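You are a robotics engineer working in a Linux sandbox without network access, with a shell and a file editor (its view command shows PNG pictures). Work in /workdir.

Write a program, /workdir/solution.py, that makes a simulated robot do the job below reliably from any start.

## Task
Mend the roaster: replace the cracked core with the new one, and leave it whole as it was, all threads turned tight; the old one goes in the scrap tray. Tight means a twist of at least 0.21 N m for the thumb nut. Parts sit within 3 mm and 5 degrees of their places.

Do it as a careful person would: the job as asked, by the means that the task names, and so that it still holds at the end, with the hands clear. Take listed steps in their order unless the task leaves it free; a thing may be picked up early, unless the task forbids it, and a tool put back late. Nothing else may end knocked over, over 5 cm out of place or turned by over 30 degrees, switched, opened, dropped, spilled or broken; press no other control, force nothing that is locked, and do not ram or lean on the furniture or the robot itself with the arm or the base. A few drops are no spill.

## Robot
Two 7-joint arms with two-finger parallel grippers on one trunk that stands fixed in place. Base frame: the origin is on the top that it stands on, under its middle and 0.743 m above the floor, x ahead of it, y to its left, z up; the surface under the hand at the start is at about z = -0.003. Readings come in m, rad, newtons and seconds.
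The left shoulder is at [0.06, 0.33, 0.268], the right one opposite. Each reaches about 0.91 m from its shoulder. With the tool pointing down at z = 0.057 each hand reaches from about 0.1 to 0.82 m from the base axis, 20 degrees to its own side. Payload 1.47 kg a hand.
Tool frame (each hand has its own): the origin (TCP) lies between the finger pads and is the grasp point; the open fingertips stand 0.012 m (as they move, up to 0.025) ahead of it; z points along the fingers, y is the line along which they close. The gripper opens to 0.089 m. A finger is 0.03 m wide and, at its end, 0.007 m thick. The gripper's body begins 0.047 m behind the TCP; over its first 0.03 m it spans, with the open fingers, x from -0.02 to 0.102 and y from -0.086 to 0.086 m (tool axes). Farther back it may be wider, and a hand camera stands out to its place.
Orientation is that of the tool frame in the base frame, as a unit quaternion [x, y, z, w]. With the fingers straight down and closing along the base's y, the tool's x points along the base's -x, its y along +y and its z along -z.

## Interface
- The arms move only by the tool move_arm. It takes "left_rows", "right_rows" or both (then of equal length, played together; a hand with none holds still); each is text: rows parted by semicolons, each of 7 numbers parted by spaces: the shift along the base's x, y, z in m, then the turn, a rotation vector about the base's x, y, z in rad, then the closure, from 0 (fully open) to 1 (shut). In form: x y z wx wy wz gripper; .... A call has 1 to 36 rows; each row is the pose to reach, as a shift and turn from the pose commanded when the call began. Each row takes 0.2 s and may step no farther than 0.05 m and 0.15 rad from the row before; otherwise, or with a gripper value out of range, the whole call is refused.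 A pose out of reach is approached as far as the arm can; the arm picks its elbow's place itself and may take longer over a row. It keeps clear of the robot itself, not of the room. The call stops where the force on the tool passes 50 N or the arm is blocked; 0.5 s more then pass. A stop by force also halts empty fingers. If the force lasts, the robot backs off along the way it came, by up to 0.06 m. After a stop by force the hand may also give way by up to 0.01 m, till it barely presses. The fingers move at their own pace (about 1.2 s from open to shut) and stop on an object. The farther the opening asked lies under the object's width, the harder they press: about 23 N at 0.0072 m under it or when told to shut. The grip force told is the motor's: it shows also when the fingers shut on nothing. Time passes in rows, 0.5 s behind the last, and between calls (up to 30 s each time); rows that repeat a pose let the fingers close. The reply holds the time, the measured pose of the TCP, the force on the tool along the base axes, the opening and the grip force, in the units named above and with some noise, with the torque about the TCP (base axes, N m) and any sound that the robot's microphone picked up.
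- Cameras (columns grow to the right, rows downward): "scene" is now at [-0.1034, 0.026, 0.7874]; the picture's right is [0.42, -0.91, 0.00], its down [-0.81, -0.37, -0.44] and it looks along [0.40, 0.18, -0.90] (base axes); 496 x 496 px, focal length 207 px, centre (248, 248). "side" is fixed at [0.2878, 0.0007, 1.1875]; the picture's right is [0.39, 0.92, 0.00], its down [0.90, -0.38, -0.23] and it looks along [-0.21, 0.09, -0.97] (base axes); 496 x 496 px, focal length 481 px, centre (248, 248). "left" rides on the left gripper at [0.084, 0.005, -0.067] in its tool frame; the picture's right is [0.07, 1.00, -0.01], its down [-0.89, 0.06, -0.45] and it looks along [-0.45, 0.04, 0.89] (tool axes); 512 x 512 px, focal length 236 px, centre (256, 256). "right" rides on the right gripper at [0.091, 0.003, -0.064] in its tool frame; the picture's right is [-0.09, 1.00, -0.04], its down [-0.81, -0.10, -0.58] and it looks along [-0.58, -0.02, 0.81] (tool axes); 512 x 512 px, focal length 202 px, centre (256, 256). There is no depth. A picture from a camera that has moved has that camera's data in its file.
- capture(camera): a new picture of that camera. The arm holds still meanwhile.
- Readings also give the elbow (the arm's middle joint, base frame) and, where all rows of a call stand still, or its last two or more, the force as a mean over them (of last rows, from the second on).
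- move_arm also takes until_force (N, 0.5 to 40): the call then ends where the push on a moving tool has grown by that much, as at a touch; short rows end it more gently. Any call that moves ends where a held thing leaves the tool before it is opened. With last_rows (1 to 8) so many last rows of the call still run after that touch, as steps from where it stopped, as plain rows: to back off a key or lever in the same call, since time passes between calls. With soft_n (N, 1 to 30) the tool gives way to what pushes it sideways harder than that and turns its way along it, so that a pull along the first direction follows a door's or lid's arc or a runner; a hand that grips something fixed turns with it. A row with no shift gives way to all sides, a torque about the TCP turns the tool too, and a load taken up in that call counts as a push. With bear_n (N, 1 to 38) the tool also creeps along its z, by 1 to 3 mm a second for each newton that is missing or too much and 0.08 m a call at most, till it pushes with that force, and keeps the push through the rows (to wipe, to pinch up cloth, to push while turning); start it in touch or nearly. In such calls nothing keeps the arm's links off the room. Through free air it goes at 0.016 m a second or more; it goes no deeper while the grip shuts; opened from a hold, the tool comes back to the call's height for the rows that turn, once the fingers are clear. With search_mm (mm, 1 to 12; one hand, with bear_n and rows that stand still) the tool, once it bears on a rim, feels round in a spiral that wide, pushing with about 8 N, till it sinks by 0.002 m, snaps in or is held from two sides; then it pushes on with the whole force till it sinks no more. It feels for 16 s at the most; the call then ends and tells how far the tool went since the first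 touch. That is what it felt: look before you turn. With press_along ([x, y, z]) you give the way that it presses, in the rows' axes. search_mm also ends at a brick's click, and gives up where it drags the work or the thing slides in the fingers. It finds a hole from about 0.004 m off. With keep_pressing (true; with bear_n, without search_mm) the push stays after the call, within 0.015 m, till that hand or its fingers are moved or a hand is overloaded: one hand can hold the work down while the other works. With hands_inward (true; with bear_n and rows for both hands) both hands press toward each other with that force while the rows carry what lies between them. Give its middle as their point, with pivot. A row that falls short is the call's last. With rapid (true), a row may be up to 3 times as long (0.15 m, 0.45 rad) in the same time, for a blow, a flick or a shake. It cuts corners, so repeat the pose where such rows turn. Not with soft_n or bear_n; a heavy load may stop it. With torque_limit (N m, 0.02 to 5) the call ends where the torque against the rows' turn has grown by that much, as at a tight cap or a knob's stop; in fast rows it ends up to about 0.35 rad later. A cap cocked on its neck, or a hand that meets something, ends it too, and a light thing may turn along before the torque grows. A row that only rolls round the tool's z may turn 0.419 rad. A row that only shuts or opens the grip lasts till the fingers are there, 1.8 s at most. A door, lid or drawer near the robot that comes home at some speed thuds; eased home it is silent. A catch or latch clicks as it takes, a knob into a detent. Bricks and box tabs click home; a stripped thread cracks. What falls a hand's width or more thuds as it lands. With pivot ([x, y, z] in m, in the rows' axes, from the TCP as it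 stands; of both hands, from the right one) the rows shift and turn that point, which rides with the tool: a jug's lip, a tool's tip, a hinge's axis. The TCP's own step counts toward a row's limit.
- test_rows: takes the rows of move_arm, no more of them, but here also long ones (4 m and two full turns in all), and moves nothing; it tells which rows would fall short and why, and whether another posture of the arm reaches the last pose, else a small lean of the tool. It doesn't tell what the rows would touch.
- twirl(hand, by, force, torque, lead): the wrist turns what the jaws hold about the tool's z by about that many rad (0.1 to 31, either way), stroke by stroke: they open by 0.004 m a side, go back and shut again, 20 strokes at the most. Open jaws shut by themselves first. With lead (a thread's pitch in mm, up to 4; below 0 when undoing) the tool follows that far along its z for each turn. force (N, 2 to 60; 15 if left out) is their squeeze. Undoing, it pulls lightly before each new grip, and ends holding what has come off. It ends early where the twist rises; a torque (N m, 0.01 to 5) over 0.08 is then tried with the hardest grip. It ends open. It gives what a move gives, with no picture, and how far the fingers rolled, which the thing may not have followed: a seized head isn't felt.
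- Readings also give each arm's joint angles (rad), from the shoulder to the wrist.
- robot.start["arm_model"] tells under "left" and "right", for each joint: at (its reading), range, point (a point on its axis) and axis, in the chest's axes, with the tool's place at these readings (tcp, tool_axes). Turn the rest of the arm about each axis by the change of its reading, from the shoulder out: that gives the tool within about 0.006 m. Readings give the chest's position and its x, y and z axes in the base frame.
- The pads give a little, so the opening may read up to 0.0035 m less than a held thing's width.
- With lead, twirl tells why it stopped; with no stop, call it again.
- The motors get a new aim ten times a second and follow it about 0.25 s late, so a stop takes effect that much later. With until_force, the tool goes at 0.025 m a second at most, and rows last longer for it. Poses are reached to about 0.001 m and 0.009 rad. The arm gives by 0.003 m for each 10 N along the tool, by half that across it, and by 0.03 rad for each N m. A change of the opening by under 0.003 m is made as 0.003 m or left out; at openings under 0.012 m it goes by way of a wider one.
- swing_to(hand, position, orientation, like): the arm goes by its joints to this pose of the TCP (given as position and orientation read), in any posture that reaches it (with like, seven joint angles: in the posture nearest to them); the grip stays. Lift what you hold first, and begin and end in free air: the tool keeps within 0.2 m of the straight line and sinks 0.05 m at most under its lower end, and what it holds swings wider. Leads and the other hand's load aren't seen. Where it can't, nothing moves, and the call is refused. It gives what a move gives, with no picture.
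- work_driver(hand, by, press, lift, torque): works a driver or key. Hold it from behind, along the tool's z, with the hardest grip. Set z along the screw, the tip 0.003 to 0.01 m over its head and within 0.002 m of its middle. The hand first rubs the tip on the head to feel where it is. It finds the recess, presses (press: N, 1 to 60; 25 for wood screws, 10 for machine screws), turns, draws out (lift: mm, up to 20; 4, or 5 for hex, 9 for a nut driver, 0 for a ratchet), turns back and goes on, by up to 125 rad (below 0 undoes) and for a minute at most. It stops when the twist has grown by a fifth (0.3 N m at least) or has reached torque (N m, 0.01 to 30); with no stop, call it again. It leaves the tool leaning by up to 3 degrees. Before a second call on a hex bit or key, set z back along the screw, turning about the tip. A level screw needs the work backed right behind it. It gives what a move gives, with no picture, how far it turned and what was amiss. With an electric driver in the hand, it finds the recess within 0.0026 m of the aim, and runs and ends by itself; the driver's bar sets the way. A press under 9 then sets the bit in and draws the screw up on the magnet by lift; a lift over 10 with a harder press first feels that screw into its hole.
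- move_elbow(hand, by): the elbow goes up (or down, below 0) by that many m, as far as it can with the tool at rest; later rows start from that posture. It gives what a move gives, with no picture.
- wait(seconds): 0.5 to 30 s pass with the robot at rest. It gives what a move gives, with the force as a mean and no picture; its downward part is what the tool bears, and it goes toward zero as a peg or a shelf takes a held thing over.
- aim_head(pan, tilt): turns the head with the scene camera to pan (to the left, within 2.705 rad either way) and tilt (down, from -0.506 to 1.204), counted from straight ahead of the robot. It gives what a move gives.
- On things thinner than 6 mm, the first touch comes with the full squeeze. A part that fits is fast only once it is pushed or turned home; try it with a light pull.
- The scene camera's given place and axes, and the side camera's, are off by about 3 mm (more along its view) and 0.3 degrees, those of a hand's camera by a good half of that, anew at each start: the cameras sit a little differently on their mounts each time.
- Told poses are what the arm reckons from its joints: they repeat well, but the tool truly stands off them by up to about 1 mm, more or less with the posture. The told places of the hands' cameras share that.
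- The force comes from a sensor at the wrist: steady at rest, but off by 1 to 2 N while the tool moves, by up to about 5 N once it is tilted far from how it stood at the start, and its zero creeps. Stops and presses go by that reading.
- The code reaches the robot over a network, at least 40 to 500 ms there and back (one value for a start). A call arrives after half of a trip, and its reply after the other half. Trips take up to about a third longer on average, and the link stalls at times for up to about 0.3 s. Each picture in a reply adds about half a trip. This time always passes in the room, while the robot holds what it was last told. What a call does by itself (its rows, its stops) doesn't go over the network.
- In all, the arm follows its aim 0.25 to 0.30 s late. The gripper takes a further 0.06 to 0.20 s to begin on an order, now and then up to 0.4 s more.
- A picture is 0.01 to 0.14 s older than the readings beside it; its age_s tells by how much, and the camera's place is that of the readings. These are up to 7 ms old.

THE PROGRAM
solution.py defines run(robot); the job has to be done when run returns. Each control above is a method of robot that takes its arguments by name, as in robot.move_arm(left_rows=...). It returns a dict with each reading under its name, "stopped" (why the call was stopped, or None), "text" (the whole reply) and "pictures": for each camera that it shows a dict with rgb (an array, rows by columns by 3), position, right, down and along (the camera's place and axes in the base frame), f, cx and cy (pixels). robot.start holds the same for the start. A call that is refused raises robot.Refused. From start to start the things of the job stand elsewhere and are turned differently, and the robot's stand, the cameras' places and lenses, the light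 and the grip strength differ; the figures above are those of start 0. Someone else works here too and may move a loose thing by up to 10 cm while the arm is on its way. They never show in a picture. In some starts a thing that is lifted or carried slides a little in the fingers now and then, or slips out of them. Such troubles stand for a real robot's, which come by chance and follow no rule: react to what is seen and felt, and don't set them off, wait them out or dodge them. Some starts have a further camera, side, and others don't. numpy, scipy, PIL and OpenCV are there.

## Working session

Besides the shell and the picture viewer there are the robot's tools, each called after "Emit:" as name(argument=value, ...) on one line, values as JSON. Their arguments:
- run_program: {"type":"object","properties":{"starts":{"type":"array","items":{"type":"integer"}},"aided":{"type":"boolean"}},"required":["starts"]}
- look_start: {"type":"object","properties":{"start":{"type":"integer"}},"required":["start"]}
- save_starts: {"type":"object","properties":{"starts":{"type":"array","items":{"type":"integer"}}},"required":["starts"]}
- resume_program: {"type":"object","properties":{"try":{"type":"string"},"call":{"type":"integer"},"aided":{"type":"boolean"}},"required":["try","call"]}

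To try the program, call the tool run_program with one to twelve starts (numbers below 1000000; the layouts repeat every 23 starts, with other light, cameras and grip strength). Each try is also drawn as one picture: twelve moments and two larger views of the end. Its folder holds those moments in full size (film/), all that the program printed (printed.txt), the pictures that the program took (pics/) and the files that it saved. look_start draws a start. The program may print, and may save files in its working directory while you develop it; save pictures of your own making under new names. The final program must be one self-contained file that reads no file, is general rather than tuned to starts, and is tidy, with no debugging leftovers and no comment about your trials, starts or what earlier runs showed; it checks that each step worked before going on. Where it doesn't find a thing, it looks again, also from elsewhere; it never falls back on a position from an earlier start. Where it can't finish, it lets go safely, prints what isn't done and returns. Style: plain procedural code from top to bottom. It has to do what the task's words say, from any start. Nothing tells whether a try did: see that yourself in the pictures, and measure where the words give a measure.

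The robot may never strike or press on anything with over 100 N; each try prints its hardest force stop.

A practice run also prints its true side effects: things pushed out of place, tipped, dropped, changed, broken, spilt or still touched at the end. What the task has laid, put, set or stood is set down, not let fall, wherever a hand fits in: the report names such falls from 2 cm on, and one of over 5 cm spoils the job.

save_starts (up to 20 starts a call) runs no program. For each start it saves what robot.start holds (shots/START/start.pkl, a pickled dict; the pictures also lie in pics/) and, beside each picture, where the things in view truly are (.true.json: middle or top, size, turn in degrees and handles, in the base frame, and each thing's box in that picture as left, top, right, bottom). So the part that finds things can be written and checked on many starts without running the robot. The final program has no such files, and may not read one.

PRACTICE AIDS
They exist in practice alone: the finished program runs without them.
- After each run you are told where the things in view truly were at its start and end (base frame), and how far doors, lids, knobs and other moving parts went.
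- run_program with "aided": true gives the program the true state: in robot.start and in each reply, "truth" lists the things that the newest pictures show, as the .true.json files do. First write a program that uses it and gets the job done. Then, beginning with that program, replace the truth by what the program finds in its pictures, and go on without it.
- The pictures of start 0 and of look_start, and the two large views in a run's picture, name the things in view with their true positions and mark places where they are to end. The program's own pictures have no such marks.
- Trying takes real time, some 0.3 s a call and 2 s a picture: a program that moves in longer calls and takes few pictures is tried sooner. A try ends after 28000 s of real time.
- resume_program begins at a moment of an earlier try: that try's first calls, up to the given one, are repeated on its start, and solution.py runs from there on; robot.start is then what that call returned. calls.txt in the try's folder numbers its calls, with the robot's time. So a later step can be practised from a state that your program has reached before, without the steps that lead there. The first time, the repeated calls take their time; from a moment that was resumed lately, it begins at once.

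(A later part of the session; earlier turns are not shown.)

View /workdir/pics/m.png

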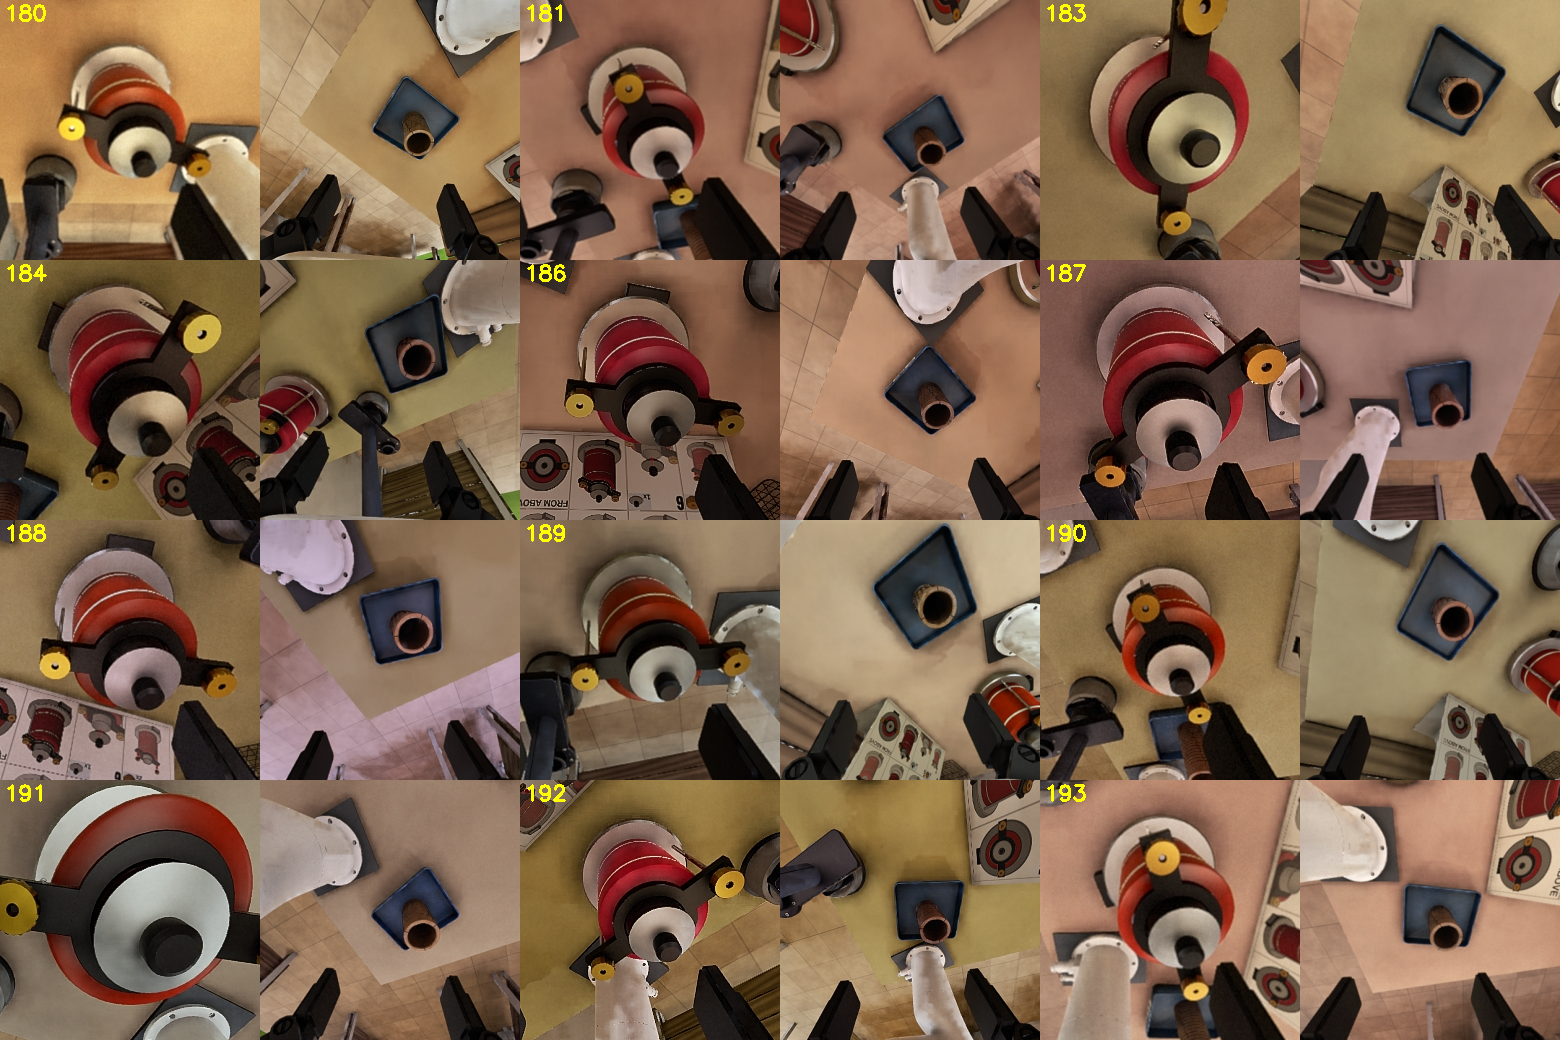

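Emit:
run_program(starts=[194])

```text
start 194: the program ran to its end; ended at 1048 s after 651 calls; force stops 0; side effects: none; picture: runs/073_start194/film.png
truly, at the start (base frame, m): roaster base middle [0.224, 0.136, 0.093], turned -75.0 degrees; new core middle [0.177, 0.573, 0.063], turned -95.0 degrees; roaster jacket middle [0.23, 0.138, 0.113], turned -75.0 degrees; clamp yoke middle [0.23, 0.138, 0.169], turned -75.0 degrees; roaster lid middle [0.23, 0.138, 0.207], turned -75.0 degrees; thumb nut middle [0.211, 0.211, 0.183], turned -75.0 degrees; thumb nut middle [0.249, 0.065, 0.183], turned -75.0 degrees; scrap tray top [0.174, -0.168, 0.003], turned -109.0 degrees; leaflet middle [0.502, 0.209, 0.122], turned -104.0 degrees; scrap tray middle [0.174, -0.168, 0.015], turned -109.0 degrees
truly, at the end (base frame, m): roaster base middle [0.224, 0.136, 0.093], turned -75.0 degrees; new core middle [0.23, 0.138, 0.093], turned -125.0 degrees; roaster jacket middle [0.23, 0.139, 0.113], turned -100.0 degrees; clamp yoke middle [0.23, 0.138, 0.169], turned -75.0 degrees; roaster lid middle [0.229, 0.139, 0.207], turned -120.0 degrees; thumb nut middle [0.21, 0.211, 0.183], turned 32.0 degrees; thumb nut middle [0.25, 0.065, 0.183], turned 74.0 degrees; cracked core middle [0.173, -0.168, 0.067], turned -179.0 degrees; scrap tray top [0.174, -0.168, 0.003], turned -109.0 degrees; scrap tray middle [0.174, -0.168, 0.015], turned -109.0 degrees; leaflet middle [0.502, 0.209, 0.122], turned -104.0 degrees
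The first nut has taken a twist of 0.38 N m.
The second nut has taken a twist of 0.34 N m.
Done: the roaster is mended.
```

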